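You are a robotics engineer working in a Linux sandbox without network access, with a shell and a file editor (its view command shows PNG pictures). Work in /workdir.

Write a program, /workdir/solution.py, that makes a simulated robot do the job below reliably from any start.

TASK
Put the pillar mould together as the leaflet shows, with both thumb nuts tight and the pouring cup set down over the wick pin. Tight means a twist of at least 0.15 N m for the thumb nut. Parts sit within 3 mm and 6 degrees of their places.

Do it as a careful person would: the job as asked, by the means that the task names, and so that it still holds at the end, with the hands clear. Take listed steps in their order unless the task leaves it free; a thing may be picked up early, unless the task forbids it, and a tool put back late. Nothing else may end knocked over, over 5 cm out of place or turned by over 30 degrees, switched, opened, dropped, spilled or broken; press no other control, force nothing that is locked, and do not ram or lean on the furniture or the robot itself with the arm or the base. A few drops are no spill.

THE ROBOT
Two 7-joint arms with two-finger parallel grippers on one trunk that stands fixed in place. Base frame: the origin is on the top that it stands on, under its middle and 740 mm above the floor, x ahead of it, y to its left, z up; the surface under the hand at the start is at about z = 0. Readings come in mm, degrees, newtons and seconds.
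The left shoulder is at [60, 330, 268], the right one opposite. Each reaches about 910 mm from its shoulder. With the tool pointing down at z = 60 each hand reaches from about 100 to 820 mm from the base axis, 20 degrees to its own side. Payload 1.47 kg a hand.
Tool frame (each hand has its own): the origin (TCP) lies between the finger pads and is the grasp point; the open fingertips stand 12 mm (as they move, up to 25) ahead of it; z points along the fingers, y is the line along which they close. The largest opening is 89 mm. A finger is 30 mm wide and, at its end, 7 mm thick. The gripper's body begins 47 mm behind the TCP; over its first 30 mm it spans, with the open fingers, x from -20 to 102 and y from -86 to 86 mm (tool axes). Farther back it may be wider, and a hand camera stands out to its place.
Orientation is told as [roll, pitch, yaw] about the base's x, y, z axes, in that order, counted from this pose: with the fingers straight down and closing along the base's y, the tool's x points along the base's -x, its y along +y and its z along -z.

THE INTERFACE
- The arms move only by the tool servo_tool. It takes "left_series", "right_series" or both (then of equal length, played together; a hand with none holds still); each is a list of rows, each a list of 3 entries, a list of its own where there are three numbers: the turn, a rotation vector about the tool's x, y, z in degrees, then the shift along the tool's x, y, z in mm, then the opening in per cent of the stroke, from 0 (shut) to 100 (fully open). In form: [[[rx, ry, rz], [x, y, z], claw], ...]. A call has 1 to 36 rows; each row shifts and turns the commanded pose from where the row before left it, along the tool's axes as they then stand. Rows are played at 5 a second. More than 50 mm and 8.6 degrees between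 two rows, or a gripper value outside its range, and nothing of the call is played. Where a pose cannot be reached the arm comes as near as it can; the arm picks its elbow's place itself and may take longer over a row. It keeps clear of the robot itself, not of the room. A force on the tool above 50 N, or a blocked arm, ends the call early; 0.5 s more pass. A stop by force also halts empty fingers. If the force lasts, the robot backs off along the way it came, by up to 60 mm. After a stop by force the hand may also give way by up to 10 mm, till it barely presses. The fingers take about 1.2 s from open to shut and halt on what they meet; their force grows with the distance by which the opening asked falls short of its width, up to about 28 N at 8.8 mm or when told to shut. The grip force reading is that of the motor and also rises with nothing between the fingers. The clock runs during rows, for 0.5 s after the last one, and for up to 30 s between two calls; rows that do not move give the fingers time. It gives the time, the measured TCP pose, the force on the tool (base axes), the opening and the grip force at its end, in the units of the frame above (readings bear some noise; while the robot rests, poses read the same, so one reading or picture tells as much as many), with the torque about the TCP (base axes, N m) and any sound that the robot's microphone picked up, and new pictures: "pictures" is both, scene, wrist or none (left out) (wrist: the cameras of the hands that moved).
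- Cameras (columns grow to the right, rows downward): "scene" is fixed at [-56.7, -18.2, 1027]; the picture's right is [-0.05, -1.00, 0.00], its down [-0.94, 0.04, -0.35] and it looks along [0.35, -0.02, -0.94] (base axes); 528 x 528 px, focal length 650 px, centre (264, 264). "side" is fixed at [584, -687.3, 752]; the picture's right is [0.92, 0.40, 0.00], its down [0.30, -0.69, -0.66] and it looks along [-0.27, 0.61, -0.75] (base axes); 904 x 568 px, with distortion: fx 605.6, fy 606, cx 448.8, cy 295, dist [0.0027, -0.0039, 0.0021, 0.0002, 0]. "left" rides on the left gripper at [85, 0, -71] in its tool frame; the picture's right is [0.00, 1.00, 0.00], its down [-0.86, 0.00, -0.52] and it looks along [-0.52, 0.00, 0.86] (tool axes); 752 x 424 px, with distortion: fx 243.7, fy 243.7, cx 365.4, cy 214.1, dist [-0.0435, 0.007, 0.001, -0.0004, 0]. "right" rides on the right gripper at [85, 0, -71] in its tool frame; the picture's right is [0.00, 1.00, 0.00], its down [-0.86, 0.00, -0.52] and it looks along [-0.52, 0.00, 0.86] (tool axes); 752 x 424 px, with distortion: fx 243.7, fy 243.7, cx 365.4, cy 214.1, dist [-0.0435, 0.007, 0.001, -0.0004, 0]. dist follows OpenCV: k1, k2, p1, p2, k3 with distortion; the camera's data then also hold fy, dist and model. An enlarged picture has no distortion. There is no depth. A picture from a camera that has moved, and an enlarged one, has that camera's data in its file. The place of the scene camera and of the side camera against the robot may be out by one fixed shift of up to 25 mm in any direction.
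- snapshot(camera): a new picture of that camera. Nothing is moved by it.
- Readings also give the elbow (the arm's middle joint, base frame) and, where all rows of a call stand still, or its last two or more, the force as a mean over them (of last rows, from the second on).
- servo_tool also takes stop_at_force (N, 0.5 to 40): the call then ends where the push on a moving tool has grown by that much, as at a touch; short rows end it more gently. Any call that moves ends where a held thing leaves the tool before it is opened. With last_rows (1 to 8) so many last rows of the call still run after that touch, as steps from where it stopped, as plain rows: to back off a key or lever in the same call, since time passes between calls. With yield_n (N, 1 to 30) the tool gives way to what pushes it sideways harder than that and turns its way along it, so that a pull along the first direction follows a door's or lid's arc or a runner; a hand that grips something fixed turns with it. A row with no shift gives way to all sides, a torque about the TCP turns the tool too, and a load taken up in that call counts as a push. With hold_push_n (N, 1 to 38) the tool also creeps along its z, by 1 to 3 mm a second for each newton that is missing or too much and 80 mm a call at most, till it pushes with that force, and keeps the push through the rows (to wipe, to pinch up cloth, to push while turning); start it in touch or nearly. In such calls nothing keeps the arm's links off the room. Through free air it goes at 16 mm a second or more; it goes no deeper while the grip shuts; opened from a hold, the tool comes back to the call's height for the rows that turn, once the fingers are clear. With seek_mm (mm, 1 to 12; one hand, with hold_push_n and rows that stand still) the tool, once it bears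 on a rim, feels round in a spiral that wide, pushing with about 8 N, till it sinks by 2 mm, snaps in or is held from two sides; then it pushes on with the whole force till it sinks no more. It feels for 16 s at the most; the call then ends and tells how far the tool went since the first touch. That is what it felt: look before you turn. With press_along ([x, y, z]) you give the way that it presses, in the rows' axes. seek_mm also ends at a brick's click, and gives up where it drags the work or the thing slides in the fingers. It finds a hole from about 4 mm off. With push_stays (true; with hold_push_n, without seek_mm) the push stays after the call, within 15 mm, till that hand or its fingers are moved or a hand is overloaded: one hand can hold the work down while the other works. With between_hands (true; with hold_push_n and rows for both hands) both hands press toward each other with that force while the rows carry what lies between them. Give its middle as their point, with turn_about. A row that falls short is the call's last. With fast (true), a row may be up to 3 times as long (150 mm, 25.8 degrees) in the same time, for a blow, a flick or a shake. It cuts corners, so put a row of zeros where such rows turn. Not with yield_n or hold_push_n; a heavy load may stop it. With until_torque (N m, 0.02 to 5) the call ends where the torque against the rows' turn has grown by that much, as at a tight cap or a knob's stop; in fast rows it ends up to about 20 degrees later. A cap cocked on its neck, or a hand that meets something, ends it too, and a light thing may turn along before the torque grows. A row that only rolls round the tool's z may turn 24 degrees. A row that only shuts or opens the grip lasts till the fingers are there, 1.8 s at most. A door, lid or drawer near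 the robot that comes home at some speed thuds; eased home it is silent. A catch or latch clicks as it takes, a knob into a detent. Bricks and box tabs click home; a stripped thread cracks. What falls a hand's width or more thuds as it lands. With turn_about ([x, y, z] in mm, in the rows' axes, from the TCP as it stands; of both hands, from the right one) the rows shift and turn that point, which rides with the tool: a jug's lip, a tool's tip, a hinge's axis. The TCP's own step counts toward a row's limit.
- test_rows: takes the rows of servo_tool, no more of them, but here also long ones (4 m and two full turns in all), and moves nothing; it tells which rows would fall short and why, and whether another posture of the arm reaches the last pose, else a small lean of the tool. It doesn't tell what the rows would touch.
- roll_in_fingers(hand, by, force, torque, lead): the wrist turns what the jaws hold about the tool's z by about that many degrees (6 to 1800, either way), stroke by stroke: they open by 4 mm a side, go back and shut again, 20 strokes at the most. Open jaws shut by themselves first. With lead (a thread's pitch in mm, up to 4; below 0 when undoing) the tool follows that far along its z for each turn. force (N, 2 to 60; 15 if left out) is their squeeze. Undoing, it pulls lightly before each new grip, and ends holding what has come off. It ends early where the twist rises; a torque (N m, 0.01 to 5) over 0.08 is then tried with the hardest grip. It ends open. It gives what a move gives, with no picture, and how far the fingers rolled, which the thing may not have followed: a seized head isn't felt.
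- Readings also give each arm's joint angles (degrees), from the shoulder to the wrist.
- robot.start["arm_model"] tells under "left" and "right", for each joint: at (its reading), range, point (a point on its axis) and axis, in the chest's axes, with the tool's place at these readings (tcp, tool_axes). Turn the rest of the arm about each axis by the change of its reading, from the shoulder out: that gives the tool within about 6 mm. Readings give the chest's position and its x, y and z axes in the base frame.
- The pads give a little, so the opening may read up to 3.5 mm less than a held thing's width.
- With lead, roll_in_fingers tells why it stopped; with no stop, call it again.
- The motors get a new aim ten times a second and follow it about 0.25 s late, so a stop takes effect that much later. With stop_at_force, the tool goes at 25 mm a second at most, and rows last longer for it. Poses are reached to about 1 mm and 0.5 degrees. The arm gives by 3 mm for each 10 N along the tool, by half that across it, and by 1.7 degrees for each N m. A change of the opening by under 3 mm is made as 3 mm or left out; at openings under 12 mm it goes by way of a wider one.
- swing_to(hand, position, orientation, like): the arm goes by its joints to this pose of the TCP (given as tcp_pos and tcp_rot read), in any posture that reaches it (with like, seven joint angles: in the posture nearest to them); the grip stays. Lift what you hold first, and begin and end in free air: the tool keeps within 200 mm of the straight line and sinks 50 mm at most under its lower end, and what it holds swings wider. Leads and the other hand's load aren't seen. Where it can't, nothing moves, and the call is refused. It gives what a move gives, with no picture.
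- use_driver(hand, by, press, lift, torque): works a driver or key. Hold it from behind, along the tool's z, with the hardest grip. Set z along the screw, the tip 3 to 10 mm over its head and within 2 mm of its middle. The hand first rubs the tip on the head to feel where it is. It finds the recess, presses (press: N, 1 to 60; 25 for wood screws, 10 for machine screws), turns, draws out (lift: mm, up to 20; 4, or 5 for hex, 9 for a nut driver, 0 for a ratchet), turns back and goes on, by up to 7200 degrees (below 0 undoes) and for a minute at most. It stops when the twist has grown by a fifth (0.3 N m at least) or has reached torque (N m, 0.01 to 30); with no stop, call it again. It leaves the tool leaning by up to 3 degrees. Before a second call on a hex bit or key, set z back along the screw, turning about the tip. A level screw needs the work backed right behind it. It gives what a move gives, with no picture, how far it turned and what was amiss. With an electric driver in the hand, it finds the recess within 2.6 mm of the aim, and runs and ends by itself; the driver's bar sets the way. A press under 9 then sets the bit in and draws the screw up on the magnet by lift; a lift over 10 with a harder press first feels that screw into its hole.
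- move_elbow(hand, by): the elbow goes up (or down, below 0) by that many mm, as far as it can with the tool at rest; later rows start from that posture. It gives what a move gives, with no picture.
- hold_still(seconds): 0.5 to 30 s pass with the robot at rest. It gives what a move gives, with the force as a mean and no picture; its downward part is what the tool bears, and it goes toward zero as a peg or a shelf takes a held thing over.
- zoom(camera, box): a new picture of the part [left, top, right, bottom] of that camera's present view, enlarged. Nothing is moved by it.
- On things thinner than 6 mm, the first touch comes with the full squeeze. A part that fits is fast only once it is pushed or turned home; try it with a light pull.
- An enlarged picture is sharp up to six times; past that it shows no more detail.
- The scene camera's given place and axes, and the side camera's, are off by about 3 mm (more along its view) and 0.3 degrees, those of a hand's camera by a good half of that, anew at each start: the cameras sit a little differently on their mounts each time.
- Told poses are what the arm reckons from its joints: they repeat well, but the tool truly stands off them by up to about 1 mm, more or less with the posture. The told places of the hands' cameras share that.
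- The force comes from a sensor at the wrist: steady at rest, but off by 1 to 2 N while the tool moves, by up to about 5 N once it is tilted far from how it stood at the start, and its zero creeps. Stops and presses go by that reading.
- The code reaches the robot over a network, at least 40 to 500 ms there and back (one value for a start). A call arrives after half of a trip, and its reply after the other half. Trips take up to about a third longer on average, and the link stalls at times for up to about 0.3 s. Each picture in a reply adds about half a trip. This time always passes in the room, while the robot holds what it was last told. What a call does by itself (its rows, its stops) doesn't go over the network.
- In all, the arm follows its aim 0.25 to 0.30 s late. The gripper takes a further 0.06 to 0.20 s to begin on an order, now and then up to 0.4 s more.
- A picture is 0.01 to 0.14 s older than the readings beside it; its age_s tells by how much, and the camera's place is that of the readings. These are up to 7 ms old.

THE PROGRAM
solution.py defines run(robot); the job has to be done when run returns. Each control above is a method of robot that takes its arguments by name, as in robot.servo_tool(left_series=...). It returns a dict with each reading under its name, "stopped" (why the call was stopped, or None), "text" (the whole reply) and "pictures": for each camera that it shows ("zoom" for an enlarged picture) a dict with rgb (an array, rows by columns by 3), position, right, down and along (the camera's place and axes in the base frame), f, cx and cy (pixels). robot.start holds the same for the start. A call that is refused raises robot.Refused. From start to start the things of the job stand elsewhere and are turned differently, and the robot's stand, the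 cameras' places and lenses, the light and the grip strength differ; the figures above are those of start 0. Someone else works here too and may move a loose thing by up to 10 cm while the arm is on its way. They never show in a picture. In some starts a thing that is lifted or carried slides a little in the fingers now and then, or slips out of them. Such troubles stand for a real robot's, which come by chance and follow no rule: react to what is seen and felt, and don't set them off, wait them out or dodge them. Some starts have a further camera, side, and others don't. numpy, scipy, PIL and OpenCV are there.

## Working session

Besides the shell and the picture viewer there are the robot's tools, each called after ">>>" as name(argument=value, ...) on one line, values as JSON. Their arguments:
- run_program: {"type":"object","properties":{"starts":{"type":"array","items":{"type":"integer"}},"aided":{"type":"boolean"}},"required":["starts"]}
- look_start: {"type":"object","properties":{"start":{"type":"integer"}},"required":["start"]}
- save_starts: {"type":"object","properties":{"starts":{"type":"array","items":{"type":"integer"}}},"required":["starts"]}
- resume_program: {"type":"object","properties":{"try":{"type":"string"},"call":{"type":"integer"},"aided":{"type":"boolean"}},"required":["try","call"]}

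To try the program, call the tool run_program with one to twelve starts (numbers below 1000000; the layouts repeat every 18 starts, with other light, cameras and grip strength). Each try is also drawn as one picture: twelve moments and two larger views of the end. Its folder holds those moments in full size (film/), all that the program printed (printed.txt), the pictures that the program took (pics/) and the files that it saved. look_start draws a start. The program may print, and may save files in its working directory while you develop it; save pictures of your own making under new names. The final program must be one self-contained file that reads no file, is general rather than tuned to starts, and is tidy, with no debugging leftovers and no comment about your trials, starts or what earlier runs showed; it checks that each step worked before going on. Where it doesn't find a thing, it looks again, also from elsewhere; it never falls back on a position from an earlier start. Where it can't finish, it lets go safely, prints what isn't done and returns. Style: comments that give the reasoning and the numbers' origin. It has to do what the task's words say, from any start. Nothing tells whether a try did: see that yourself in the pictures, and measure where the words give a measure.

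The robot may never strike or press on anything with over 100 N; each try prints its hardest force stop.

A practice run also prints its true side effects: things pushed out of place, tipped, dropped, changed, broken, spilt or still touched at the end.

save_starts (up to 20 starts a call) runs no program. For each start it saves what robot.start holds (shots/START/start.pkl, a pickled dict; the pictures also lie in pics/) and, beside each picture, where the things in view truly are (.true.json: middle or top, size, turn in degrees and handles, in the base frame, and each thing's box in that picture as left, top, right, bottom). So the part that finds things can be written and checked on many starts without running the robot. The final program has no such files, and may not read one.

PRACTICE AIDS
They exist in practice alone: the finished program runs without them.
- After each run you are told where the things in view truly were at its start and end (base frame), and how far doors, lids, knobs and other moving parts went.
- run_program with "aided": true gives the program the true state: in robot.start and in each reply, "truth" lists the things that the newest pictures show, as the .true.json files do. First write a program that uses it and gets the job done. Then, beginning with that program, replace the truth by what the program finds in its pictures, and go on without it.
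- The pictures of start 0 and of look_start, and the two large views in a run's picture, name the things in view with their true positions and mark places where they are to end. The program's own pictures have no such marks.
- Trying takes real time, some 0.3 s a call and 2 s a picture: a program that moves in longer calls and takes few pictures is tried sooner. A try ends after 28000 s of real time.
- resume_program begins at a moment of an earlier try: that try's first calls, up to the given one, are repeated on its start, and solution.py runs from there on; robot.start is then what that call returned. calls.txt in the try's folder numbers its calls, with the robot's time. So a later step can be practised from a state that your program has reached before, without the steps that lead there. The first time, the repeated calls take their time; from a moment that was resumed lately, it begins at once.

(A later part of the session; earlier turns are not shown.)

```bash
cd /workdir && cat src/40_motion.py src/60_rig.py
```

```text
# ----------------------------------------------------------------------------------------
# Arms and hands
# ----------------------------------------------------------------------------------------

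class Arm:
    """An arm's kinematics, from the model that the robot gives of it."""

    # A wall may stand 200 mm beside a shoulder (y = 330); the elbow's housing is 115 mm thick.
    ELBOW_SPREAD = 400.0
    JOINT_MARGIN = 8.0

    def __init__(self, model, chest):
        self.at, self.range = np.array(model["at"]), np.array(model["range"])
        self.points = apply(chest, model["point"])
        self.axes = unit(np.array(model["axis"]) @ chest[:3, :3].T)
        self.tool = chest @ from_axes(model["tcp"], *model["tool_axes"])
        self.shoulder = self.points[0]

    def forward(self, joints):
        """The tool's pose, and a point on each joint's axis and that axis."""
        pose, points, axes = np.eye(4), [], []
        for point, axis, angle in zip(self.points, self.axes, joints - self.at):
            points.append(pose[:3, :3] @ point + pose[:3, 3])
            axes.append(pose[:3, :3] @ axis)
            step = turn(axis, angle)
            step[:3, 3] = point - step[:3, :3] @ point
            pose = pose @ step
        return pose @ self.tool, np.array(points), np.array(axes)

    def solve(self, tool, seed, fixed=()):
        """The joints that reach the pose with the least change from seed, as rows do; or None."""
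        joints, lever = np.array(seed, float), 300.0  # mm that count as much as one radian
        for _ in range(25):
            pose, points, axes = self.forward(joints)
            twist = cv2.Rodrigues(tool[:3, :3] @ pose[:3, :3].T)[0].ravel()
            error = np.r_[place(tool) - place(pose), lever * twist]
            if np.linalg.norm(error) < 0.5:
                return joints
            jacobian = np.r_[np.cross(axes, place(pose) - points).T, lever * axes.T]
            jacobian[:, list(fixed)] = 0
            step = np.degrees(jacobian.T @ np.linalg.solve(jacobian @ jacobian.T + 100 * np.eye(6),
                                                           error))
            joints += step * min(1, 30 / abs(step).max())
        return None

    def follow(self, joints, goal):
        """The joints after a straight move to goal; None if the arm may not go that way."""
        for tool in straight(self.forward(joints)[0], goal, 40, 15):
            joints = self.solve(tool, joints)
            if joints is None or not self.allows(joints):
                return None
        return joints

    def slack(self, joints):
        """Degrees left to the nearest joint's end."""
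        return np.minimum(joints - self.range[:, 0], self.range[:, 1] - joints).min()

    def allows(self, joints):
        spheres = self.spheres(joints)
        # The forearm's corner is 30 mm slimmer than the elbow.
        spread = max(abs(spheres[3, 1]), abs(spheres[4, 1]) - 30)
        # A wrist that is turned over would have to swing wide to get anywhere else.
        return (self.slack(joints) > self.JOINT_MARGIN and spread < self.ELBOW_SPREAD
                and abs(joints[4]) < 115)

    def spheres(self, joints):
        """The links as rows of (x, y, z, radius): shoulder to elbow (3), corner (4) to flange."""
        tool, points, axes = self.forward(joints)
        corner = points[4] + axes[4] * ((points[3] - points[4]) @ axes[4])
        centres = np.vstack([np.linspace(points[0], points[3], 4), np.linspace(corner, points[4], 5),
                             apply(tool, [(0, 0, -320), (0, 0, -250), (0, 0, -180)])])
        # The first two include the margin that the robot keeps between one arm and the other.
        return np.c_[centres, [132, 115, 85, 100, 75, 60, 60, 70, 75, 62, 62, 55]]

    def postures(self, tool):
        """Postures for a pose: with the elbow straight up first, then swung to the sides."""
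        flange = apply(tool, (0, 0, -260)) - self.shoulder
        if np.linalg.norm(flange) > 720:  # upper arm 298, forearm 351, wrist 76
            return
        bearing = heading(flange) * np.sign(self.axes[0, 2])
        upright = tool[2, 2] < -0.95
        for swivel in (0, 15, -15, 35, -35):
            for wrist in [(0, 60)] if upright else [(0, 60), (80, 60), (-80, 60), (0, -40)]:
                joints = self.solve(tool, [bearing, -10, swivel, 120, *wrist, 0], fixed=[2])
                if joints is not None:
                    joints[[0, 4, 6]] = wrap(joints[[0, 4, 6]])
                    if self.allows(joints):
                        yield joints


def straight(start, goal, step, angle):
    """Poses along the straight line to goal, at most step mm and angle degrees apart."""
    way, twist = place(goal) - place(start), rotation_vector(inverse(start) @ goal)
    count = max(1, math.ceil(max(np.linalg.norm(way) / step, np.linalg.norm(twist) / angle)))
    return [shift(way * k / count) @ start @ turn(twist, k / count) for k in range(1, count + 1)]


class Hand:
    """One arm with its gripper and camera: its newest readings and its simple moves."""

    def __init__(self, robot, name):
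        start = robot.start
        self.robot, self.name, self.side = robot, name, 1 if name == "left" else -1
        self.arm = Arm(start["arm_model"][name],
                       from_axes(start["chest position"], *start["chest axes"]))
        self.load = None       # what it holds: a Load
        self.lost_at = None    # where it was when it last lost a load
        self.read(start)
        self.aim = self.pose   # the commanded pose, from which rows count
        self.claw = 100.0
        self.shunned = []      # poses at which it has failed
        self.camera = Camera(name)
        self.lens = View(start["pictures"][name], self.camera)
        self.mount = inverse(self.pose) @ self.lens.told

    def own(self, x, y, z, yaw):
        """A pose with the fingers down, given for the left hand and mirrored for the right."""
        return pointing_down((x, y * self.side, z), yaw * self.side)

    def read(self, reply):
        def reading(key):
            return np.array(reply[f"{self.name}_{key}"], float)

        roll, pitch, yaw = reading("tcp_rot")
        self.pose = (shift(reading("tcp_pos")) @ turn(Z, yaw) @ turn(Y, pitch) @ turn(X, roll)
                     @ FINGERS_DOWN)
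        self.joints, self.width = reading("joint angles"), float(reading("width"))
        self.force = reading("ft_force")
        self.stopped, self.rested = reply["stopped"], False
        if self.load and (self.width < self.load.width - 2.5 or self.told_of_loss()):
            load, self.load, self.aim = self.load, None, self.pose
            self.lost_at = place(self.pose)
            # Left to themselves, the fingers might shut on a stud or the wick pin.
            self.set_opening(load.grasp.width + PLAY)
            raise Setback(f"the {load.shape.name} has slipped out of the fingers")
        return reply

    def told_of_loss(self):
        """The robot's own word of a loss may come a call after the fingers have shown it."""
        return "left the tool" in str(self.stopped)

    def series(self, poses):
        steps = [inverse(a) @ b for a, b in zip([self.aim, *poses], poses)]
        rows = [[rotation_vector(step).tolist(), place(step).tolist(), self.claw] for step in steps]
        return {f"{self.name}_series": rows}

    def play(self, poses, **options):
        """Go through the poses; False if the touch that was asked for ended the move early."""
        for first in range(0, len(poses), 36):
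            batch = poses[first:first + 36]
            reply = self.read(self.robot.servo_tool(**self.series(batch), **options))
            fell_short = "out of reach" in reply["text"]
            self.aim = self.pose if self.stopped or fell_short else batch[-1]
            if fell_short:
                self.shunned.append(poses[-1])
                raise OutOfReach(f"the {self.name} arm fell short of a pose")
            if self.told_of_loss():
                return self.play(straight(self.aim, poses[-1], 5, 3), **options)
            if self.stopped and "as much as was asked" in self.stopped:
                return False
            if self.stopped:
                raise Setback(f"the {self.name} hand was stopped: {self.stopped}")
        return True

    def shuns(self, tool):
        """Whether the hand has failed at about that pose, or straight above or below it."""
        return any(alike(tool, at_height(pose, tool[2, 3]), 15, 15) for pose in self.shunned)

    def reaches(self, goal):
        """Ask the robot whether a straight move to goal is open to this arm."""
        reply = self.robot.test_rows(**self.series(straight(self.aim, goal, 35, 7)))
        return "every row is in reach" in reply["text"]

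    def move(self, goal):
        """A straight move through free air."""
        for _ in range(3):
            self.play(straight(self.aim, goal, 35, 7))
            if alike(self.pose, goal, 2.2, 1.3):  # what friction in the joints may leave
                return
            self.aim = self.pose  # a push or a roll has moved the commanded pose

    def feel(self, goal, force, step=5.0):
        """A straight, slow move that ends at a touch; True if it got all the way."""
        return self.play(straight(self.aim, goal, step, 3), stop_at_force=force)

    def home_in(self, goal, point, force):
        """Come down the last few mm to goal so that point (tool frame) is right over its place.

        Friction leaves the joints up to 1 mm short, so each step adds what the one before
        left undone. Returns that correction, for going on downward; None after a touch.
        """
        bias, target = np.eye(4), apply(goal, point)
        for height in (6, 4, 2, 0):
            if not self.feel(bias @ shift(0, 0, height) @ goal, force):
                return None
            miss = 0.8 * (target - apply(self.pose, point))
            twist = 0.8 * rotation_vector(goal @ inverse(self.pose))[2]
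            bias = shift(*miss[:2], 0) @ about(target, turn(Z, twist)) @ bias
        return bias

    def swing(self, goal, joints):
        """Go to the posture by the joints; False if the robot finds no way there."""
        yaw, pitch, roll = Rotation.from_matrix((goal @ FINGERS_DOWN)[:3, :3]).as_euler("ZYX", True)
        try:
            self.read(self.robot.swing_to(hand=self.name, position=place(goal).tolist(),
                                          orientation=[roll, pitch, yaw], like=joints.tolist()))
        except self.robot.Refused:
            return False
        self.aim = self.pose if self.stopped else goal
        if self.told_of_loss():
            return self.swing(goal, joints)
        if self.stopped:
            raise Setback(f"the {self.name} arm was stopped: {self.stopped}")
        return True

    def set_opening(self, width):
        self.claw = min(100.0, 100 * width / STROKE)
        self.play([self.aim])

    def roll(self, by, torque):
        """Screw down what stands between the fingers; True once it takes that torque."""
        self.read(self.robot.roll_in_fingers(hand=self.name, by=by, torque=torque,
                                             lead=THREAD_PITCH))
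        self.aim, self.claw = self.pose, 100 * self.width / STROKE
        slipping = re.search(r"strokes slip, at about ([\d.]+)", str(self.stopped))
        return ("rose to the torque" in str(self.stopped)
                or bool(slipping) and float(slipping[1]) > 0.85 * torque)

    def rest(self, seconds=0.5):
        """The arm creeps on by some tenths of a millimetre after a call; wait that out."""
        if not self.rested:
            self.read(self.robot.hold_still(seconds=seconds))
            self.rested = True

    def view(self, picture):
        """Pictures and TCP readings disagree by about 1 mm; rows go by the readings."""
        tool = told_pose(picture) @ inverse(self.mount)  # its axes have more digits
        tool[:3, 3] = place(self.pose)
        return View({**picture, "position": place(tool @ self.mount)}, self.camera, tool,
                    self.width, self.lens.gain)

    def look_around(self):
        self.rest()
        return self.view(self.robot.snapshot(camera=self.name)["pictures"][self.name])

    def faces(self, point):
        """Whether the point is well within the camera's view."""
        self.lens.told = self.pose @ self.mount
        return self.lens.in_frame(self.lens.project(point), 30)

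    def look_at(self, points, margin):
        """An enlarged picture of the points, with margin mm around them."""
        self.rest()
        self.lens.told = self.pose @ self.mount
        return self.view(enlarge(self.robot, self.lens, points, margin))
# ----------------------------------------------------------------------------------------
# Long moves
# ----------------------------------------------------------------------------------------

# Poses for the left hand (x, y, z, yaw); the right hand's are their mirror images.
PARKING = (440, 400, 400, 180)
# The cameras look toward the robot, then toward each other, then away from the robot.
LOOKOUTS = [(400, 220, 330, 180), (430, 260, 300, 270), (360, 200, 300, 45)]


class Rig:
    """Both hands and the bench before them. One hand works while the other is parked."""

    def __init__(self, robot):
        self.hands = [Hand(robot, "right"), Hand(robot, "left")]
        for hand, other in zip(self.hands, self.hands[::-1]):
            hand.other = other
            hand.parked = next(hand.arm.postures(hand.own(*PARKING)))
        self.bench = Bench(self.hands)

    @staticmethod
    def above(hand, tool):
        return raised(tool, hand.load and hand.load.at(tool))

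    def rise(self, hand):
        if not alike(self.above(hand, hand.aim), hand.aim, 5, 1):
            hand.move(self.above(hand, hand.aim))

    def swing_over(self, hand, tool):
        """Go to the travelling height above tool, in a posture that leads straight down to it."""
        planner, top = Planner(self.bench), self.above(hand, tool)
        self.rise(hand)
        joints, _ = planner.way_down(hand, top, tool, hand.other.joints)
        try:
            if joints is None:
                raise OutOfReach(f"the {hand.name} arm has no posture for a pose")
            if abs(joints - hand.joints).max() < 4:
                hand.move(top)
            elif not self.swing_clear_of_things(planner, hand, top, joints):
                raise OutOfReach(f"the {hand.name} arm finds no way to a pose")
            if not alike(top, tool, 30, 1) and not hand.reaches(tool):
                raise OutOfReach(f"the {hand.name} arm cannot come down there")
        except OutOfReach:
            hand.shunned.append(tool)
            if hand.load:
                hand.shunned.append(hand.load.origin @ hand.load.grasp.pose)
            raise

    @staticmethod
    def swing_clear_of_things(planner, hand, goal, joints):
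        """Swing straight to the posture if that way is open, else by a way high up."""
        def obstacles(route):
            postures = [hand.joints, *(posture for _, posture in route)]
            return sum(not planner.swing_clear(hand, *leg) for leg in zip(postures, postures[1:]))

        def swing_along(route):
            return all(hand.swing(*stop) for stop in route)

        end = (goal, joints)
        if not obstacles([end]) and swing_along([end]):
            return True
        lift = shift(0, 0, 140)  # takes a load above the leaflet
        ends = [(lift @ pose, hand.arm.follow(posture, lift @ pose))
                for pose, posture in ((hand.aim, hand.joints), end)]
        up, down = ([stop] if stop[1] is not None else [] for stop in ends)
        vias = [(via, posture) for via in (hand.own(*LOOKOUTS[0]), hand.own(*PARKING))
                for posture in hand.arm.postures(via)]
        via = min(vias, key=lambda via: obstacles([via, end]))
        routes = [[via, end], [*up, *down, end], [*up, via, *down, end]]
        return any(swing_along(route) for route in sorted(routes, key=obstacles))

    def travel(self, hand, goal):
        if not alike(hand.aim, goal, 0.1, 0.1):
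            self.swing_over(hand, goal)
        if not alike(hand.aim, goal, 0.1, 0.1):
            hand.move(goal)

    def park(self, hand):
        self.travel(hand, hand.own(*PARKING))

    def viewpoints(self, hand, point):
        """Poses from which the hand sees the point from all round, in the order of its wrist.

        It stands right over the point, or farther out where the arm cannot fold that much.
        """
        planner, found = Planner(self.bench), []
        outward = unit((point - hand.arm.shoulder) * (1, 1, 0))
        for distance in (0, 50, 100, -60):
            for yaw in range(0, 360, 20):
                tool = pointing_down((*(point + distance * outward)[:2], 195), yaw)
                joints, _ = planner.way_down(hand, tool, tool, hand.other.parked)
                # The camera looks back past the fingers, toward the tool's -x.
                if (joints is not None and not hand.shuns(tool)
                        and distance * outward @ tool[:3, 0] > -20
                        and gripper_gap(tool, STROKE, planner.cloud) > 10):
                    found.append((joints[6], tool))
            if len(found) > 5:
                break
        return [tool for _, tool in sorted(found, key=lambda item: item[0])]

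    def look_round(self, hand, points, margin):
        """Close views of the points from three sides, as far as the hand gets there."""
        self.park(hand.other)
        poses, views = self.viewpoints(hand, np.mean(points, axis=0)), []
        for index in sorted({int(share * len(poses)) for share in (0.15, 0.5, 0.85) if poses}):
            with contextlib.suppress(OutOfReach):
                self.travel(hand, poses[index])
                views.append(hand.look_at(points, margin))
        return views

    def go_across(self, hand, point, tool):
        """Go where the point is seen from well aside of tool's camera."""
        for pose in sorted(self.viewpoints(hand, point), key=lambda pose: abs(
                angle_between(pose[:3, 0], tool[:3, 0] - tool[:3, 2]) - 75)):
            with contextlib.suppress(OutOfReach):
                return self.travel(hand, pose)

    def look_across(self, hand, part, tool):
        """A close view of the part that, together with one from tool, gives height and tilt."""
        self.go_across(hand, part.middle, tool)
        return hand.look_at(part.corners, 15)
```

```bash
cd /workdir && cat src/50_bench.py
```

```text
# ----------------------------------------------------------------------------------------
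# Grasps
# ----------------------------------------------------------------------------------------

MOST_LEAN = 65.0  # of the fingers, from straight down, when they take or leave a part
PLAY = 10.0       # how much wider than a part the fingers open: the studs leave no more room


class Grasp:
    """A way to hold a shape. pose is the tool's in the part's frame; tip is where the shut
    fingers end. Of two grasps that both work, the one with less cost is taken."""

    def __init__(self, tip, closing, approach, width, cost=0.0):
        self.pose = from_axes(tip - tip_reach(width) * approach,
                              np.cross(closing, approach), closing, approach)
        self.tip, self.width, self.cost = tip, width, cost


class Load:
    """A part that the tool has just shut on. pose is the part's in the tool's frame."""

    def __init__(self, part, grasp, tool, width):
        self.shape, self.grasp, self.width, self.origin = part.shape, grasp, width, part.pose
        # The pads centre and square the part; along their faces it stays as it was met.
        error = inverse(part.pose @ grasp.pose) @ tool
        self.pose = inverse(grasp.pose @ shift(place(error) * (1, 0, 1))
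                            @ turn(Y, rotation_vector(error)[1]))

    def at(self, tool):
        return Part(self.shape, tool @ self.pose)

    def squash(self):
        """The halves are rubber: in the grip they narrow to the fingers' opening."""
        narrowing = np.diag([1, self.width / self.grasp.width if self.shape is HALF else 1, 1, 1])
        return self.grasp.pose @ narrowing @ inverse(self.grasp.pose)


def grasps_from_above(shape):
    """The grasps with which an upright part can be put into the mould."""
    if shape is HALF:
        # By the narrow end, set back so that the 30 mm pads miss the other half.
        return [Grasp((0, 17, 58), s * X, -Z, 50) for s in (1, -1)]
    if shape is COLLAR:
        # Off its middle, since the palm comes down as far as the wick pin's top.
        return [Grasp((x, 0, z), s * Y, -Z, 56, cost) for x in (31, -31) for s in (1, -1)
                for z, cost in ((-4, 0), (1, 2), (3.5, 7))]
    if shape is PLATE:
        return [Grasp((0, 0, z), s * Y, -Z, 46, cost) for s in (1, -1)
                for z, cost in ((1, 0), (3.5, 5))]
    height, width = {NUT: (2.5, 25.4), CUP: (16, 46), PIN: (PIN_LENGTH - 34, 4)}[shape]
    return [Grasp((0, 0, height), spin[:3, 1], -Z, width) for spin in around(30)]


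def holds(part):
    """Where the pads may close on a part: the point, the closing direction, the width and
    how far the fingertips may go past the point, the firmest hold first."""
    shape = part.shape
    if shape is HALF:
        return [(*hold, (16, 9, 4, -1)) for hold in [((0, 11, 62), X, 50), ((0, 11, 20), X, 56),
                                                     ((17, 11, 60), Y, 22), ((-17, 11, 60), Y, 22)]]
    if not shape.is_round:  # by its long sides, or by its faces if it stands on edge
        side = shape.high[1]
        walls = [((0, y, 4), Y, 5.4, (3, 0.5)) for y in (25.3, -25.3) if shape is COLLAR]
        return walls + [hold for x in (0, 30, -30, 55, -55) for hold in [
            ((x, 0, 4), Y, 2 * side, (3, 0.5)),
            ((x, side - 8, 4), Z, 8, (8,)), ((x, 8 - side, 4), Z, 8, (8,))]]
    level = unit(np.cross(part.pose[2, :3], Z)) if 5 < part.tilt < 175 else X
    if shape is PIN:
        return [((0, 0, z), level, 4, (15, 6, 0)) for z in (107, 120, 90, 70, 35)]
    height, width, depths = {NUT: (9.5, 25.4, (7, 4, 1.5)), CUP: (22, 46, (14, 8, 3))}[shape]
    return [((0, 0, height), spin[:3, :3] @ level, width, depths) for spin in around(15)[:12]] + [
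        (shape.middle, Z, shape.high[2], depths)]


def grasps_from_any_side(part):
    """Grasps for standing a part up or fetching it out of a tight place."""
    grasps = []
    for point, closing, width, depths in holds(part):
        slant = abs(part.pose[2, :3] @ closing)
        for angle, s in itertools.product(range(0, 360, 15), (1, -1)):
            approach = turn(closing, angle)[:3, :3] @ (X if abs(closing[2]) > 0.5 else Z)
            lean = angle_between(part.pose[:3, :3] @ approach, -Z)
            tips = [point + depth * approach for depth in depths]
            if part.shape in (NUT, CUP):
                # With their corners the pads get down to a low rim, and in beside a wall.
                tips += [tips[-1] + way * np.cross(closing, approach) for way in (11.5, -11.5)]
            grasps += [Grasp(tip, s * closing, approach, width,
                             cost=min(rank, len(depths)) + slant + (lean / 40) ** 2)
                       for rank, tip in enumerate(tips) if lean < MOST_LEAN]
    skin = part.shape.skin[::3]
    return [grasp for grasp in grasps if gripper_gap(grasp.pose, grasp.width + 2, skin) > 0]


def pushes(part, ahead, floor):
    """Ways for shut fingers to stand just behind a part, above floor, so as to push it ahead.

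    Those come first that meet it low down and in the middle, where it turns and tips least.
    """
    skin, aside, to_part = part.skin, np.cross(Z, ahead), inverse(part.pose)
    skin = skin[np.argsort(skin @ ahead)]
    cells = np.round((skin - part.middle) @ np.c_[ahead / 40, aside / 10, Z / 12])
    hindmost = skin[np.unique(cells.astype(int), axis=0, return_index=True)[1]]
    spots = sorted(hindmost, key=lambda spot: abs((spot - part.middle) @ aside) + spot[2] / 2)
    for spot, lean, (yaw, half_depth) in itertools.product(
            spots, (0 * Z, 25 * aside, -25 * aside, 25 * ahead, -25 * ahead),
            ((0, 15), (180, 15), (90, 10), (270, 10))):
        tool = (shift(spot - (half_depth + 5) * ahead) @ turn(lean)
                @ pointing_down(tip_reach(0) * Z, heading(ahead) + yaw))
        tool = shift(0, 0, max(spot[2] - 6, floor + 1.2) - lowest_point(tool)) @ tool
        if (gripper_gap(shift(ahead * 10 + 2 * Z) @ tool, 0, skin) == 0
                and all(gripper_gap(shift(0, 0, z) @ tool, 0, skin) > 2.5 for z in (0, 20, 50))):
            tool = to_part @ tool
            yield Grasp(apply(tool, tip_reach(0) * Z), tool[:3, 1], tool[:3, 2], 0.0)


# ----------------------------------------------------------------------------------------
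# What stands on the bench, and how the arms keep clear of it
# ----------------------------------------------------------------------------------------

TRAVEL_HEIGHT = 168.0  # the wick pin ends at 140, and a swing sags a little
LEAFLET_FOOT = 183.0   # it leans back from at least this far behind the base's middle,
LEAFLET_SLOPE = 0.555  # by so much for each mm of its height
BEST_REACH = (380, 0)  # where both hands get at a part from all sides
SHOVE = 55.0           # makes room for a finger, and for the palm beside the mould


def box_corners(boxes):
    return np.array([corner for box in boxes for corner in itertools.product(*box.T)])


def lowest_point(tool, width=0.0):
    return apply(tool, box_corners(gripper_boxes(width)))[:, 2].min()


def headroom(tool, held):
    """How far the hand and the part that it holds, if any, are above the travelling height."""
    return min(lowest_point(tool), held.corners[:, 2].min() if held else math.inf) - TRAVEL_HEIGHT


def raised(tool, held=None):
    """The pose above tool in which hand and part pass over everything on the board."""
    return shift(0, 0, max(0, -headroom(tool, held))) @ tool


def gripper_gap(tool, width, cloud):
    """The distance from the gripper to the nearest of the points, up to 25 mm."""
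    boxes = gripper_boxes(width)
    local = apply(inverse(tool), cloud)
    local = local[np.all((local > boxes[:, 0].min(0) - 25) & (local < boxes[:, 1].max(0) + 25), 1)]
    outside = np.maximum(boxes[:, 0] - local[:, None], local[:, None] - boxes[:, 1]).clip(0)
    return math.sqrt(np.square(outside).sum(2).min(initial=25 ** 2))


def post(xy, radius, low, high):
    return np.vstack([ring(radius, z)[::4, :3] + (*xy, 0) for z in np.arange(low, high, 10)])


class Bench:
    """The mould base with what stands around it, the loose parts and the fitted ones.

    The base's frame has x along the board and y away from the robot. site is that frame as
    it was at first, with the base in the middle of the board and the leaflet behind it.
    """

    def __init__(self, hands):
        self.base = self.site = None
        self.props = []   # the pin's stand and the bars under the flat parts
        self.loose = []
        self.fitted = {}  # step: its seat, in the base's frame
        # The robot refuses to bring a gripper nearer than 85 mm to the axis of its own
        # column, or to that of the other column and the shoulder on it.
        self.columns = {hand: np.vstack([post(hand.arm.shoulder[:2], 85, 0, 200),
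                                         post(hand.other.arm.shoulder[:2], 87, 0, 340)])
                        for hand in hands}
        # The scene camera's pole stands on the origin, with a foot and a bracket.
        self.pole = np.vstack([post((0, 0), 55, 0, 60), post((40, 0), 35, 55, 110),
                               post((-10, 0), 35, 60, 700)])

    def set_base(self, base):
        self.base = Part(BASE, base.pose @ turn(Z, 0 if base.pose[0, 1] > 0 else 180))
        if self.site is None:
            self.site = self.base.pose

    def local(self, points):
        """How far points lie from the site: along the board, and across it."""
        offsets = np.asarray(points)[..., :2] - self.site[:2, 3]
        return offsets @ self.site[:2, 0], offsets @ self.site[:2, 1]

    def beyond_rim(self, points):
        """How far points lie outside the board, which is 800 by 320."""
        along, across = self.local(points)
        return np.maximum(abs(along) - 400, abs(across - 10) - 160)

    def on_rim(self, xy):
        """Whether xy lies on the board's rim, or on the strip between it and the leaflet."""
        along, across = self.local(xy)
        return abs(self.beyond_rim(xy)) < 5 or across > 170 and abs(along) < 280

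    def support(self, points):
        """The height of the top under points."""
        return BOARD_TOP * (self.beyond_rim(points) < 0)

    def bedded(self, part):
        """The pose of a part. A lying pin's height is less sure in pictures than the top's."""
        support = self.support(part.middle)
        if part.shape is PIN and abs(part.tilt - 90) < 3 and part.middle[2] < support + 5.5:
            return resting(PIN, levelled(part).pose, part.middle, support).pose
        return part.pose

    def may_hold_a_part(self, xy):
        """Leaves out the leaflet, the walls and the floor, which bear the parts' colours too."""
        along, across = self.local(xy)
        return xy[0] > 20 and abs(along) < 600 and across < (200 if abs(along) < 230 else 350)

    def buries(self, points, without=None):
        """Which points lie under the top, behind the leaflet or inside a known part."""
        (along, across), z = self.local(points), points[..., 2]
        behind = (abs(along) < 210) & (across > LEAFLET_FOOT + 15 + LEAFLET_SLOPE * z)
        buried = behind | (z < self.support(points) - 3)
        for part in self.parts(without):
            near = np.all(abs(points - part.middle) < part.shape.radius, axis=-1)
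            buried[near] |= part.shape.contains(apply(inverse(part.pose), points[near]))
        return buried

    def bears(self, part):
        """Whether the part rests on something, neither afloat nor sunk into the top."""
        others = np.vstack([other.skin[::2] for other in self.parts(without=part)])
        lowest = min(part.skin, key=lambda point: point[2])
        return lowest[2] > self.support(lowest) - 5 and (
            lowest[2] < BOARD_TOP + 5 or cKDTree(others).query(part.skin)[0].min() < 5)

    def on_mould(self, part):
        return (abs(apply(inverse(self.base.pose), part.skin)[:, :2]) < BASE.high[:2]).all(1).any()

    def in_mould(self, step):
        return Part(step.shape, self.base.pose @ self.fitted[step])

    def parts(self, without=None):
        """Everything on the bench but one part or one step's part."""
        if self.base is None:
            return []
        fitted = [self.in_mould(step) for step in self.fitted if step is not without]
        return [part for part in (self.base, *self.props, *self.loose, *fitted)
                if part is not without]

    def leaflet(self):
        """Points on the leaflet, which is 420 wide and may stand 40 to either side."""
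        return apply(self.site, [(x, LEAFLET_FOOT + LEAFLET_SLOPE * z, z - BOARD_TOP)
                                 for x in range(-250, 251, 10) for z in np.linspace(0, 265, 25)])

    def cloud(self, without=None):
        """Points on everything that a gripper must not meet."""
        if self.base is None:
            return self.pole
        return np.vstack([self.pole, self.leaflet(),
                          *(part.skin[::2] for part in self.parts(without))])

    def floor_gap(self, tool, width):
        corners = apply(tool, box_corners(gripper_boxes(width)))
        return (corners[:, 2] - self.support(corners)).min()

    def free_spots(self, part):
        """Places on the board with room around them to set the part down, the roomiest first."""
        grid = itertools.product(range(-345, 346, 30), range(-100, 121, 20), [0])
        spots = apply(self.site, list(grid))[:, :2]
        room = cKDTree(self.cloud(without=part)[:, :2]).query(spots)[0]
        merit = (np.minimum(room, part.shape.radius + 70)
                 - 0.1 * np.linalg.norm(spots - BEST_REACH, axis=1))
        chosen = []
        for index in np.argsort(-merit):
            if room[index] > 45 and all(math.dist(spots[index], spot) > 90 for spot in chosen):
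                chosen.append(spots[index])
        return chosen[:6]


class Planner:
    """Judges poses and postures against the bench as it is now."""

    def __init__(self, bench, without=None):
        self.bench, self.cloud = bench, bench.cloud(without)
        self.tree = cKDTree(self.cloud)
        self.known = {}

    def links_clear(self, hand, joints, other_joints):
        spheres = hand.arm.spheres(joints)[2:]
        others = hand.other.arm.spheres(other_joints)
        gaps = np.linalg.norm(spheres[:, None, :3] - others[:, :3], axis=2) - others[:, 3]
        room = np.minimum.reduce([gaps.min(1), self.tree.query(spheres[:, :3])[0],
                                  spheres[:, 2] - BOARD_TOP])
        return np.all(room > spheres[:, 3])

    def way_down(self, hand, top, tool, other_joints):
        """A posture at top from which the arm can come straight to tool, and the one there."""
        if any(gripper_gap(pose, STROKE, self.bench.columns[hand]) == 0
               for pose in straight(top, tool, 50, 90) + [top]):
            return None, None
        for joints in hand.arm.postures(top):
            low = hand.arm.follow(joints, tool)
            if low is not None and all(self.links_clear(hand, q, other_joints)
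                                       for q in (joints, low)):
                return joints, low
        return None, None

    def swing_clear(self, hand, start, end):
        """Whether hand and load stay in free air while the joints go evenly from start to end."""
        for joints in np.linspace(start, end, 12)[1:]:
            tool = hand.arm.forward(joints)[0]
            if not (abs(hand.arm.spheres(joints)[3, 1]) < Arm.ELBOW_SPREAD + 10
                    and headroom(tool, hand.load and hand.load.at(tool)) > -22
                    and gripper_gap(tool, hand.width, self.cloud) > 5
                    and self.links_clear(hand, joints, hand.other.joints)):
                return False
        return True

    def room(self, tool, width):
        """The least gap around the gripper while it shuts on that width."""
        openings = (width, width + PLAY)
        if min(self.bench.floor_gap(tool, opening) for opening in openings) < 0.3:
            return 0.0
        return min(gripper_gap(tool, opening, self.cloud) for opening in openings)

    def has_room(self, part):
        """Whether a part that is set down there lies on the board and well clear of things."""
        skin = part.skin[::25]
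        return (self.bench.beyond_rim(skin).max() < 0
                and self.tree.query(skin, distance_upper_bound=15)[0].min() > 15)

    def cost(self, hand, part, grasp):
        """How awkward it is to take or leave the part where it is, with that grasp."""
        tool = part.pose @ grasp.pose
        key = (hand.name, grasp.width, *np.round(tool[:3].ravel(), 2))
            self.known[key] = math.inf
            gap = self.room(tool, grasp.width)
            if gap > 1.2 and not hand.shuns(tool):
                top, low = self.way_down(hand, raised(tool, part), tool, hand.other.parked)
                if top is not None:
                    slack = min(hand.arm.slack(top), hand.arm.slack(low))
                    radius = np.linalg.norm((place(tool) - hand.arm.shoulder)[:2])
                    self.known[key] = 12 / gap + 25 / slack + ((radius - 400) / 200) ** 2

    def fitting(self, hands, part, seats):
        """The best (cost, hand, grasp, seat) that takes the part straight to one of the seats."""
        best = (math.inf, None, None, None)
        if part.tilt < 25:
            grasps = grasps_from_above(part.shape)
        else:  # the pin cannot stand by itself; the hand goes level to set it in
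            grasps = grasps_from_any_side(part) if part.shape is PIN else []
        for hand, grasp in itertools.product(hands, grasps):
            taking = grasp.cost + self.cost(hand, part, grasp)
            for seat in seats if taking < best[0] else []:
                seated = Part(part.shape, self.bench.base.pose @ seat)
                cost = taking + self.cost(hand, seated, grasp)
                if cost < best[0]:
                    best = (cost, hand, grasp, seat)
        return best

    def staging(self, hands, part):
        """A (hand, grasp, part as it is let go) that brings it to a free spot, or None.

        It is set upright if that can be done, else on its side, else on its head, so that
        a hand can go on from there. Failing all that, it is set down as it hangs.
        """
        spots, grasps = self.bench.free_spots(part), grasps_from_any_side(part)
        if part.shape in (COLLAR, PLATE):
            aims = [(0,)]
        elif part.shape is PIN:
            aims = [(90, -90)]
        else:
            aims = [(0,), (90, -90), (180,)][:1 + (part.tilt > 25) + (part.tilt > 135)]
        for tilts in [*aims, None]:
            best = (math.inf, None)
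            for (awkwardness, grasp, rest), hand in itertools.product(
                    turnings(part.shape, grasps, tilts), hands):
                if awkwardness + 3 > best[0]:  # taking and leaving cost 3 at the very least
                    break
                taking = awkwardness + self.cost(hand, part, grasp)
                if taking + 1.5 > best[0] or taking == math.inf:
                    continue
                onward = onward_grasps(settled(rest))
                for spot, spin in itertools.product(spots, around(45)):
                    goal = rest.moved(shift(spot, 0) @ spin)
                    if not self.has_room(goal):
                        continue
                    cost = taking + self.cost(hand, goal, grasp)
                    if cost < best[0] and (tilts is None or any(
                            self.cost(other, settled(goal), way) < 8
                            for way in onward for other in hands)):
                        best = (cost, (hand, grasp, goal))
            if best[1]:
                return best[1]
        return None

    def shoving(self, hands, part):
        """A (hand, push, way) that slides the part out into the open, or None."""
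        bench, skin = self.bench, part.skin

        def caught(way):
            return bench.buries(skin + way, without=part).sum()

        def merit(way):
            return (np.minimum(self.tree.query(skin[::10] + way)[0], 70).mean()
                    - 0.1 * math.dist((part.middle + way)[:2], BEST_REACH))

        ways = [SHOVE * (bench.site @ spin)[:3, 0] for spin in around(15)]
        for way in sorted(ways, key=merit, reverse=True):
            if (bench.may_hold_a_part(part.middle + 2 * way)
                    and max(map(caught, np.linspace(0 * way, way, 25))) < caught(0 * way) + 3):
                path = [part.moved(shift(share * way)) for share in (0, 1, 0.5, 0.25, 0.75)]
                for push, hand in itertools.product(
                        pushes(part, unit(way), bench.support(part.middle)), hands):
                    if all(self.cost(hand, stop, push) < 12 for stop in path):
                        return hand, push, way
        return None


def turnings(shape, grasps, tilts):
    """Ways to set a part down with the grasps, the easiest first.

    It is turned about the line between the pads to one of the tilts, or for None so that the
    fingers point down. Each way is (awkwardness, grasp, the part let go over the origin).
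    """
    ways = []
    for grasp in grasps:
        if tilts is None:
            attitudes = [FINGERS_DOWN @ inverse(grasp.pose)]
        elif abs(grasp.pose[2, 1]) > 0.5 and not shape.is_round:
            # Held by its faces, it is let go at a slant, from which it falls flat.
            attitudes = [turn(grasp.pose[:3, 0], slant) for slant in (32, -32, 42, -42)]
        else:
            attitudes = [turn(grasp.pose[:3, 1], tilt) for tilt in tilts]
        for attitude in attitudes:
            lean = angle_between((attitude @ grasp.pose)[:3, 2], -Z)
            if lean < MOST_LEAN:
                rest = resting(shape, attitude, (0, 0), BOARD_TOP)
                # A fingertip may meet the board first; the part then drops the last bit.
                drop = max(0, BOARD_TOP + 0.5 - min(lowest_point(rest.pose @ grasp.pose, opening)
                                                    for opening in grasp.width + np.r_[0, PLAY]))
                if drop < 3.5:
                    ways.append((grasp.cost + (lean / 40) ** 2 + drop / 2, grasp,
                                 rest.moved(shift(0, 0, drop))))
    return sorted(ways, key=lambda way: way[0])


def settled(part):
    """How a part that is let go on the board comes to lie."""
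    return resting(part.shape, levelled(part).pose, part.middle, BOARD_TOP)


def onward_grasps(part):
    """A few grasps that would bring a part on the board nearer to being fitted."""
    if part.tilt < 25:
        grasps = grasps_from_above(part.shape)
    else:
        tilts = (90, -90) if part.tilt > 135 or part.shape is PIN else (0,)
        grasps = [way[1] for way in turnings(part.shape, grasps_from_any_side(part), tilts)]
    return [grasp for grasp in grasps
            if lowest_point(part.pose @ grasp.pose, grasp.width) > BOARD_TOP + 0.3][:4]
```

```bash
cd /workdir && cat src/70_scout.py
```

```text
# ----------------------------------------------------------------------------------------
# The leaflet's steps
# ----------------------------------------------------------------------------------------

class Step:
    """One part of the leaflet. seats are its equally good poses in the base's frame; entry is
    how far above its seat it first meets the mould; push is the force that seats it."""

    def __init__(self, name, shape, seats, entry, push):
        self.name, self.shape, self.seats, self.entry, self.push = name, shape, seats, entry, push


def at_level(z, step, x=0.0):
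    """Seats at z above the pocket's floor, turned in steps of so many degrees."""
    return [shift(x, 0, POCKET_FLOOR + z) @ spin for spin in around(step)]


HOLE_DEPTH = 15.0    # of the pin's hole, as felt with the pin
THREAD_LENGTH = 6.5  # a nut drops freely to this far above the plate, as counted in turns
# The pocket is 1.2 mm wider than both halves; they share that play.
HALF_SEATS = [seat @ shift(0, 0.25, 0) for seat in at_level(0, 180)]
# The collar lies on the halves' shoulders, the plate on their tops, the cup 7 deep in the plate.
STEPS = [
    Step("wick pin", PIN, at_level(-HOLE_DEPTH, 30), HOLE_DEPTH, 4),
    Step("first mould half", HALF, HALF_SEATS, 8, 8),
    Step("second mould half", HALF, HALF_SEATS, 8, 8),
    Step("clamp collar", COLLAR, at_level(40, 180), 40, 8),
    Step("top plate", PLATE, at_level(80, 180), 23, 8),
    Step("first thumb nut", NUT, at_level(88 + THREAD_LENGTH, 30, STUD_SPAN), 8.5, 10),
    Step("second thumb nut", NUT, at_level(88 + THREAD_LENGTH, 30, -STUD_SPAN), 8.5, 10),
    Step("pouring cup", CUP, at_level(81, 30), 29, 4),
]


# ----------------------------------------------------------------------------------------
# Finding things
# ----------------------------------------------------------------------------------------

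class Scout:
    """Keeps the picture of the bench up to date."""

    def __init__(self, rig):
        self.rig, self.bench, self.hands = rig, rig.bench, rig.hands
        self.disproved = []  # parts as they were wrongly thought to lie
        self.patches = []    # (colour, place) of what the last survey could not make out
        self.vain_hunts = 0

    def look_out(self, lookout):
        # A hand that has reached across to the other's side has to make way first.
        for hand in sorted(self.hands, key=lambda hand: hand.side * hand.pose[1, 3]):
            self.rig.travel(hand, hand.own(*lookout))
            if hand.claw < 100:  # shut fingers stand in the middle of the picture
                hand.set_opening(STROKE)
        return {hand: hand.look_around() for hand in self.hands}

    @staticmethod
    def likely_places(model, views, area):
        """The best few (hand, guess) for a part that is known by its edges alone."""
        guesses = [(score, hand, guess) for hand, view in views.items()
                   for score, guess in poses_by_edges(model, view, area)]
        for _, hand, guess in sorted(guesses, key=lambda item: -item[0])[:5]:
            yield hand, guess

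    def find_base(self):
        """Make sure that the base is where it was, or else find it."""
        bench, model = self.bench, Part(BASE, shift(0, 0, BOARD_TOP))
        for lookout in LOOKOUTS:
            views = self.look_out(lookout)
            for hand, guess in itertools.chain(
                    [(hand, bench.base) for hand in views if bench.base],
                    self.likely_places(model, views, (160, -350, 600, 350))):
                stack = [Part(step.shape, guess.pose @ seat) for step, seat in bench.fitted.items()]
                base, share = fit(guess, [hand.look_at(guess.corners, 20)], RESTING, 8, stack)
                if share > 0.5:
                    bench.set_base(resting(BASE, turn(Z, heading(base.pose[:3, 0])), base.middle,
                                           BOARD_TOP))
                    return
        raise GiveUp("the mould base is not to be seen")

    def calibrate(self, hand):
        """Find how the camera sits on the hand, from three sides of the base, which stays put."""
        views = self.rig.look_round(hand, self.bench.base.skin[::20], 8)
        if len(views) < 3:
            raise Setback(f"the {hand.name} hand does not get round the mould base")
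        base, share = fit(self.bench.base, views, LEVEL, 8, calibrate=hand.camera)
        if share < 0.6:
            hand.camera.fix = np.eye(4)
            raise Setback("the pictures of the base do not agree")
        self.bench.set_base(base)

    def sight_base(self, hand, *on_it):
        """Measure the base from where the hand is: it may have been shifted, and the arm's
        small errors vary with its posture."""
        bench = self.bench
        view = hand.look_at(bench.base.skin[::20], 8)
        held = [hand.load.at(view.tool)] if hand.load else []
        others = [*bench.parts(without=bench.base), *held, *on_it]
        base, share = fit(bench.base, [view], LEVEL, 3, others)
        if share < 0.8:
            base, share = max((base, share), fit(bench.base, [view], LEVEL, 12, others),
                              key=lambda result: result[1])
        if share < 0.5:
            raise Setback("the mould base is not where it was")
        bench.set_base(base)
        return view

    def look_over_mould(self):
        """Bring the nearer hand to where it sees the mould well, unless one is there."""
        middle = self.bench.base.middle
        hand = min(self.hands, key=lambda hand: math.dist(place(hand.pose), middle))
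        if math.dist(place(hand.pose), (*middle[:2], 195)) > 70 or hand.pose[2, 2] > -0.95:
            self.rig.park(hand.other)
            self.rig.go_across(hand, middle, hand.pose)
        return hand

    def sight_pin(self):
        """The wick pin, which may lean by 2 degrees in its hole, and two views of it."""
        bench, hand = self.bench, self.look_over_mould()
        first, first_base = self.sight_base(hand), bench.base.pose
        self.rig.go_across(hand, bench.base.middle, hand.pose)
        views = [first, self.sight_base(hand)]
        first.told = bench.base.pose @ inverse(first_base) @ first.told  # now both agree on the base
        foot, others = place(bench.in_mould(STEPS[0]).pose), bench.parts(without=STEPS[0])
        pin, _ = max((fit(Part(PIN, shift(foot) @ turn(X, a) @ turn(Y, b)), views,
                          (0.1, 0.1, 0.1, 0.7, 0.7, 0.1), 2.2, others, frame=shift(foot))
                      for a, b in itertools.product((0, 0.9, -0.9, 1.8, -1.8), repeat=2)
                      if math.hypot(a, b) < 2.2),
                     key=lambda result: result[1])
        return pin, views

    def pin_is_down(self):
        """Whether the wick pin ends where it should, and not a hole's depth higher."""
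        pin, views = self.sight_pin()
        others = self.bench.parts(without=STEPS[0])
        high, _ = fit(pin.moved(shift(HOLE_DEPTH * pin.axis)), views, (1,) * 6, 1.8, others)
        beyond = np.concatenate([edges.hits(high.pose)[edges.local[:, 2] > PIN_LENGTH - 11] for edges
                                 in (Edges(high, view, others, 0.7, False) for view in views)])
        return beyond.sum() < 0.75 * max(len(beyond), 20)

    def missing(self, shape):
        return (sum(step.shape is shape for step in STEPS)
                - sum(part.shape is shape for part in self.bench.parts()))

    def survey(self):
        """Find the loose parts, from one lookout after the other till none is missing."""
        known, self.bench.loose, self.patches = self.bench.loose, [], []
        for lookout in LOOKOUTS:
            views = self.look_out(lookout)
            known = [part for part in known if not self.recognise(part, views)]
            self.patches += [(part.shape.colour, part.middle) for part in known]
            self.find_stand(views)
            self.find_coloured(views)
            self.find_plate(views)
            if not any(self.missing(step.shape) for step in STEPS):
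                return

    def review(self, part, views, reach):
        """A part's pose after new views, and the share of its edges that these bear out."""
        others = self.bench.parts(without=part)
        found, share = refit(part, part.views + views, reach, others)
        if part.views:
            found.views, share = part.views, fit(found, views, (0.5,) * 6, 1.8, others)[1]
        return found, share

    def recognise(self, part, views):
        """Whether the part is seen to lie as it did; it is then noted."""
        for hand in sorted(views, key=lambda hand: math.dist(views[hand].eye, part.middle)):
            if self.missing(part.shape):
                found, share = self.review(part, [hand.look_at(part.corners, 10)], 4)
                if share > (0.6 if part.shape is PIN else 0.75):
                    self.note(found)
                    return True
        return False

    def fits_in(self, part):
        """Whether there is room for the part there, above the table and beside the known ones."""
        return self.bench.buries(part.skin).mean() < 0.3 and not any(
            other.shape is part.shape and math.dist(other.middle, part.middle) < 10
            for other in self.bench.parts())

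    def note(self, part):
        """Add a part to the loose ones, unless that place is taken by a known one."""
        bench = self.bench
        if not self.missing(part.shape) or not self.fits_in(part):
            return
        if part.shape in (PIN, COLLAR, PLATE) and part.tilt > 90:  # both ways up are alike
            part.turn_over()
        part.pose = bench.bedded(part)
        bench.loose.append(part)
        if part.shape in (COLLAR, PLATE) and not bench.fitted:  # these are laid out on two bars
            for x in (42, -42):
                bar = Part(BAR, at_height(levelled(part).pose @ shift(x, 0, 0), BOARD_TOP))
                if all(math.dist(bar.middle, prop.middle) > 10 for prop in bench.props):
                    bench.props.append(bar)

    def glimpse(self, part):
        """Note a part that one picture suggests, unless a closer look has disproved that before."""
        if not any(other.shape is part.shape and math.dist(other.middle, part.middle) < 15
                   for other in self.disproved):
            self.note(part)

    def search_area(self):
        x, y = place(self.bench.site)[:2]
        return 60, y - 480, x + 240, y + 480

    def find_stand(self, views):
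        """Find the wick pin in its stand, 3 mm above the board. The stand is fixed to that."""
        def holds_pin(stand):
            return self.recognise(Part(PIN, stand.pose @ shift(0, 0, 3)), views)

        props, model = self.bench.props, Part(STAND, shift(0, 0, BOARD_TOP))
        known = [prop for prop in props if prop.shape is STAND]
        if known:
            holds_pin(known[0])
        elif self.missing(PIN):
            for hand, guess in self.likely_places(model, views, self.search_area()):
                stand, share = fit(guess, [hand.look_at(guess.corners, 20)], LEVEL, 6)
                props.append(stand)  # it hides the pin's foot
                if share > 0.6 and holds_pin(stand):
                    return
                props.remove(stand)

    def find_coloured(self, views):
        bench = self.bench
        for shapes, z in (([HALF], 40), ([COLLAR], 20), ([NUT, CUP], 20)):
            tried = []
            while any(map(self.missing, shapes)):
                spots = [(math.dist(point, view.eye), hand, point) for hand, view in views.items()
                         for point, area in blobs(view, shapes[0].colour, z, bench.parts())
                         if area > 100 and bench.may_hold_a_part(point)
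                         and all(h is not hand or math.dist(point, p) > 10 for h, p in tried)]
                if not spots:
                    break
                _, hand, point = min(spots, key=lambda spot: spot[0])
                tried.append((hand, point))
                view = hand.look_at(point, shapes[-1].radius + 25)
                part, score = max((pose_by_colour(shape, [view], point[:2], bench.support,
                                                  bench.parts()) for shape in shapes),
                                  key=lambda result: result[1])
                if score > 0.62:
                    self.glimpse(part)
                else:
                    self.patches.append((shapes[0].colour, point))

    def find_plate(self, views):
        """The plate is as grey as the board, so it is known by its edges alone."""
        if not self.missing(PLATE):
            return
        model = Part(PLATE, shift(0, 0, BOARD_TOP + 4))  # on its bars or on the board
        for hand, guess in self.likely_places(model, views, self.search_area()):
            if self.missing(PLATE):
                part, share = fit(guess, [hand.look_at(guess.corners, 20)], (10, 10, 6, 2, 2, 10),
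                                  6, self.bench.parts())
                if share > 0.6:
                    self.glimpse(part)

    def examine(self, shape, spot, radius, guesses=()):
        """Look all round a spot for a part that may lie any way at all, and then all round
        what is found there, more closely. True if that shows the part."""
        known, points, margin = self.bench.parts(), [np.r_[spot[:2], 40]], radius
        for least_share in (0.5, 0.6):
            spot, views = np.mean(points, axis=0), []
            for hand in sorted(self.hands, key=lambda hand: -hand.side * spot[1]):
                if len(views) < 2:
                    views += self.rig.look_round(hand, points, margin)
            if len(views) < 2:
                return False
            guesses = [*guesses, *search(shape, views, self.bench, spot, radius)]
            results = [refit(guess, views, 4, known) for guess in guesses if self.fits_in(guess)]
            for part, share in sorted(results, key=lambda result: -result[1]):
                part, ends = slid_along(part, views, known) if shape is PIN else (part, True)
                if ends and share > least_share and self.bench.bears(part):
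                    break
            else:
                return False
            points, margin, radius, guesses = part.corners, 25, shape.radius + 25, [part]
        part, _ = refit(part, views, 2, known)
        part.views = views
        self.note(part)
        return part in self.bench.loose

    def hunt(self, shape):
        """Search closely where a part was lost, where its colour shows, and then everywhere."""
        bench, searched = self.bench, []
        spots = [hand.lost_at for hand in self.hands if hand.lost_at is not None]
        for hand in self.hands:
            hand.lost_at = None
        spots += [point for colour, point in self.patches if colour == shape.colour]
        spots += [apply(bench.site, (x, y, 0))
                  for y in (0, -170) for x in (0, 180, -180, 360, -360)]
        for spot in spots:
            if all(math.dist(spot[:2], other[:2]) > 50 for other in searched):
                searched.append(spot)
                if self.examine(shape, spot, 125):
                    return
        self.vain_hunts += 1

    def confirm(self, part, views, reach):
        """Refine a loose part's pose from close views. If they leave doubt, the part is looked
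        for anew from all round, and False returned."""
        found, share = self.review(part, views, reach)
        # A part may be taken to lie tilted, and three in four of its edges still agree.
        if share > (0.5 if part.views or part.shape is PIN else 0.72 if found.tilt < 5 else 0.82):
            part.pose = self.bench.bedded(found)
            return True
        self.doubt(part, found)
        return False

    def doubt(self, part, guess):
        """Forget how a loose part was thought to lie, and find it anew from all round."""
        self.bench.loose.remove(part)
        if not self.examine(part.shape, part.middle, part.shape.radius + 50, [guess]):
            self.disproved.append(part)
            raise Setback(f"the {part.shape.name} is not where it was")

    def sight_load(self, hand):
        """Measure how the load sits in the fingers now: it may have slid or pivoted."""
        load = hand.load
        skin = load.at(hand.pose).skin[::10]
        view = hand.look_at([skin, skin - 15 * Z], 8)
        pads, held = view.tool @ shift(0, 0, 15), view.tool @ load.pose @ load.squash()
        # A long thin pin looks the same at any depth, so it gets less leeway.
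        spread = (0.3, 1, 0.3, 0.5, 0.1, 0.1) if load.shape is PIN else (3, 1, 3, 0.5, 5, 0.5)
        guesses = [(held, 1)] + [
            (shift(-drop * Z) @ pads @ turn(Y, angle) @ inverse(pads) @ held, 4)
            for angle in (0, 10, -10, 22, -22) for drop in (0, 5, -5, 10, -10, 17, 24)]
        best, best_share = None, 0.45
        for guess, reach in guesses:
            part, share = fit(Part(load.shape, guess), [view], spread, reach, self.bench.parts(),
                              frame=pads)
            if share > best_share + 0.03:
                best, best_share = part, share
            if share > 0.78:
                break
        if best:
            load.pose = inverse(view.tool) @ best.pose @ inverse(load.squash())
        elif load.shape is not PIN:  # held crosswise, the pin hides behind the fingers
            raise Setback(f"the {load.shape.name} is not in the fingers as it should be")

    def inspect(self, step, seat):
        """Check that the step's part is on that seat, and keep account of it.

        The limits leave a third of the task's 3 mm and 6 degrees to the pictures' error.
        """
        bench, hand = self.bench, self.look_over_mould()
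        bench.fitted.pop(step, None)
        with contextlib.suppress(Setback):  # a part that lies askew on the mould hides the base
            self.sight_base(hand, Part(step.shape, bench.base.pose @ seat))
        guess, others = Part(step.shape, bench.base.pose @ seat), bench.parts()
        views = [hand.look_at(guess.corners, 10)]
        for attempt in range(3):
            if attempt == 1:
                views.append(self.rig.look_across(hand, guess, hand.pose))
            if attempt == 2:
                part, share = fit(guess, views, FREE, 12, others)
            elif step.shape is PIN:
                part, share = refit(guess, views, 3, others)
            else:
                part, share = fit(guess, views, (2, 2, 2, 2, 2, 2), 3, others)
            if step.shape is NUT:  # it may sit anywhere on its thread
                top = step.seats[0][2, 3]
                seat = at_height(seat, np.clip(part.pose[2, 3] - BOARD_TOP,
                                               top - THREAD_LENGTH, top))
            nominal = Part(step.shape, bench.base.pose @ seat)
            error = rotation_vector(inverse(nominal.pose) @ part.pose)[:3 - step.shape.is_round]
            limit = 3 if step.shape is PIN else 2  # the cup will set a leaning pin upright
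            if (share > 0.6 and math.dist(part.middle, nominal.middle) < limit
                    and np.linalg.norm(error) < 4):
                bench.fitted[step] = seat
                return True
        if share > 0.6:
            self.note(part)
        return False
```

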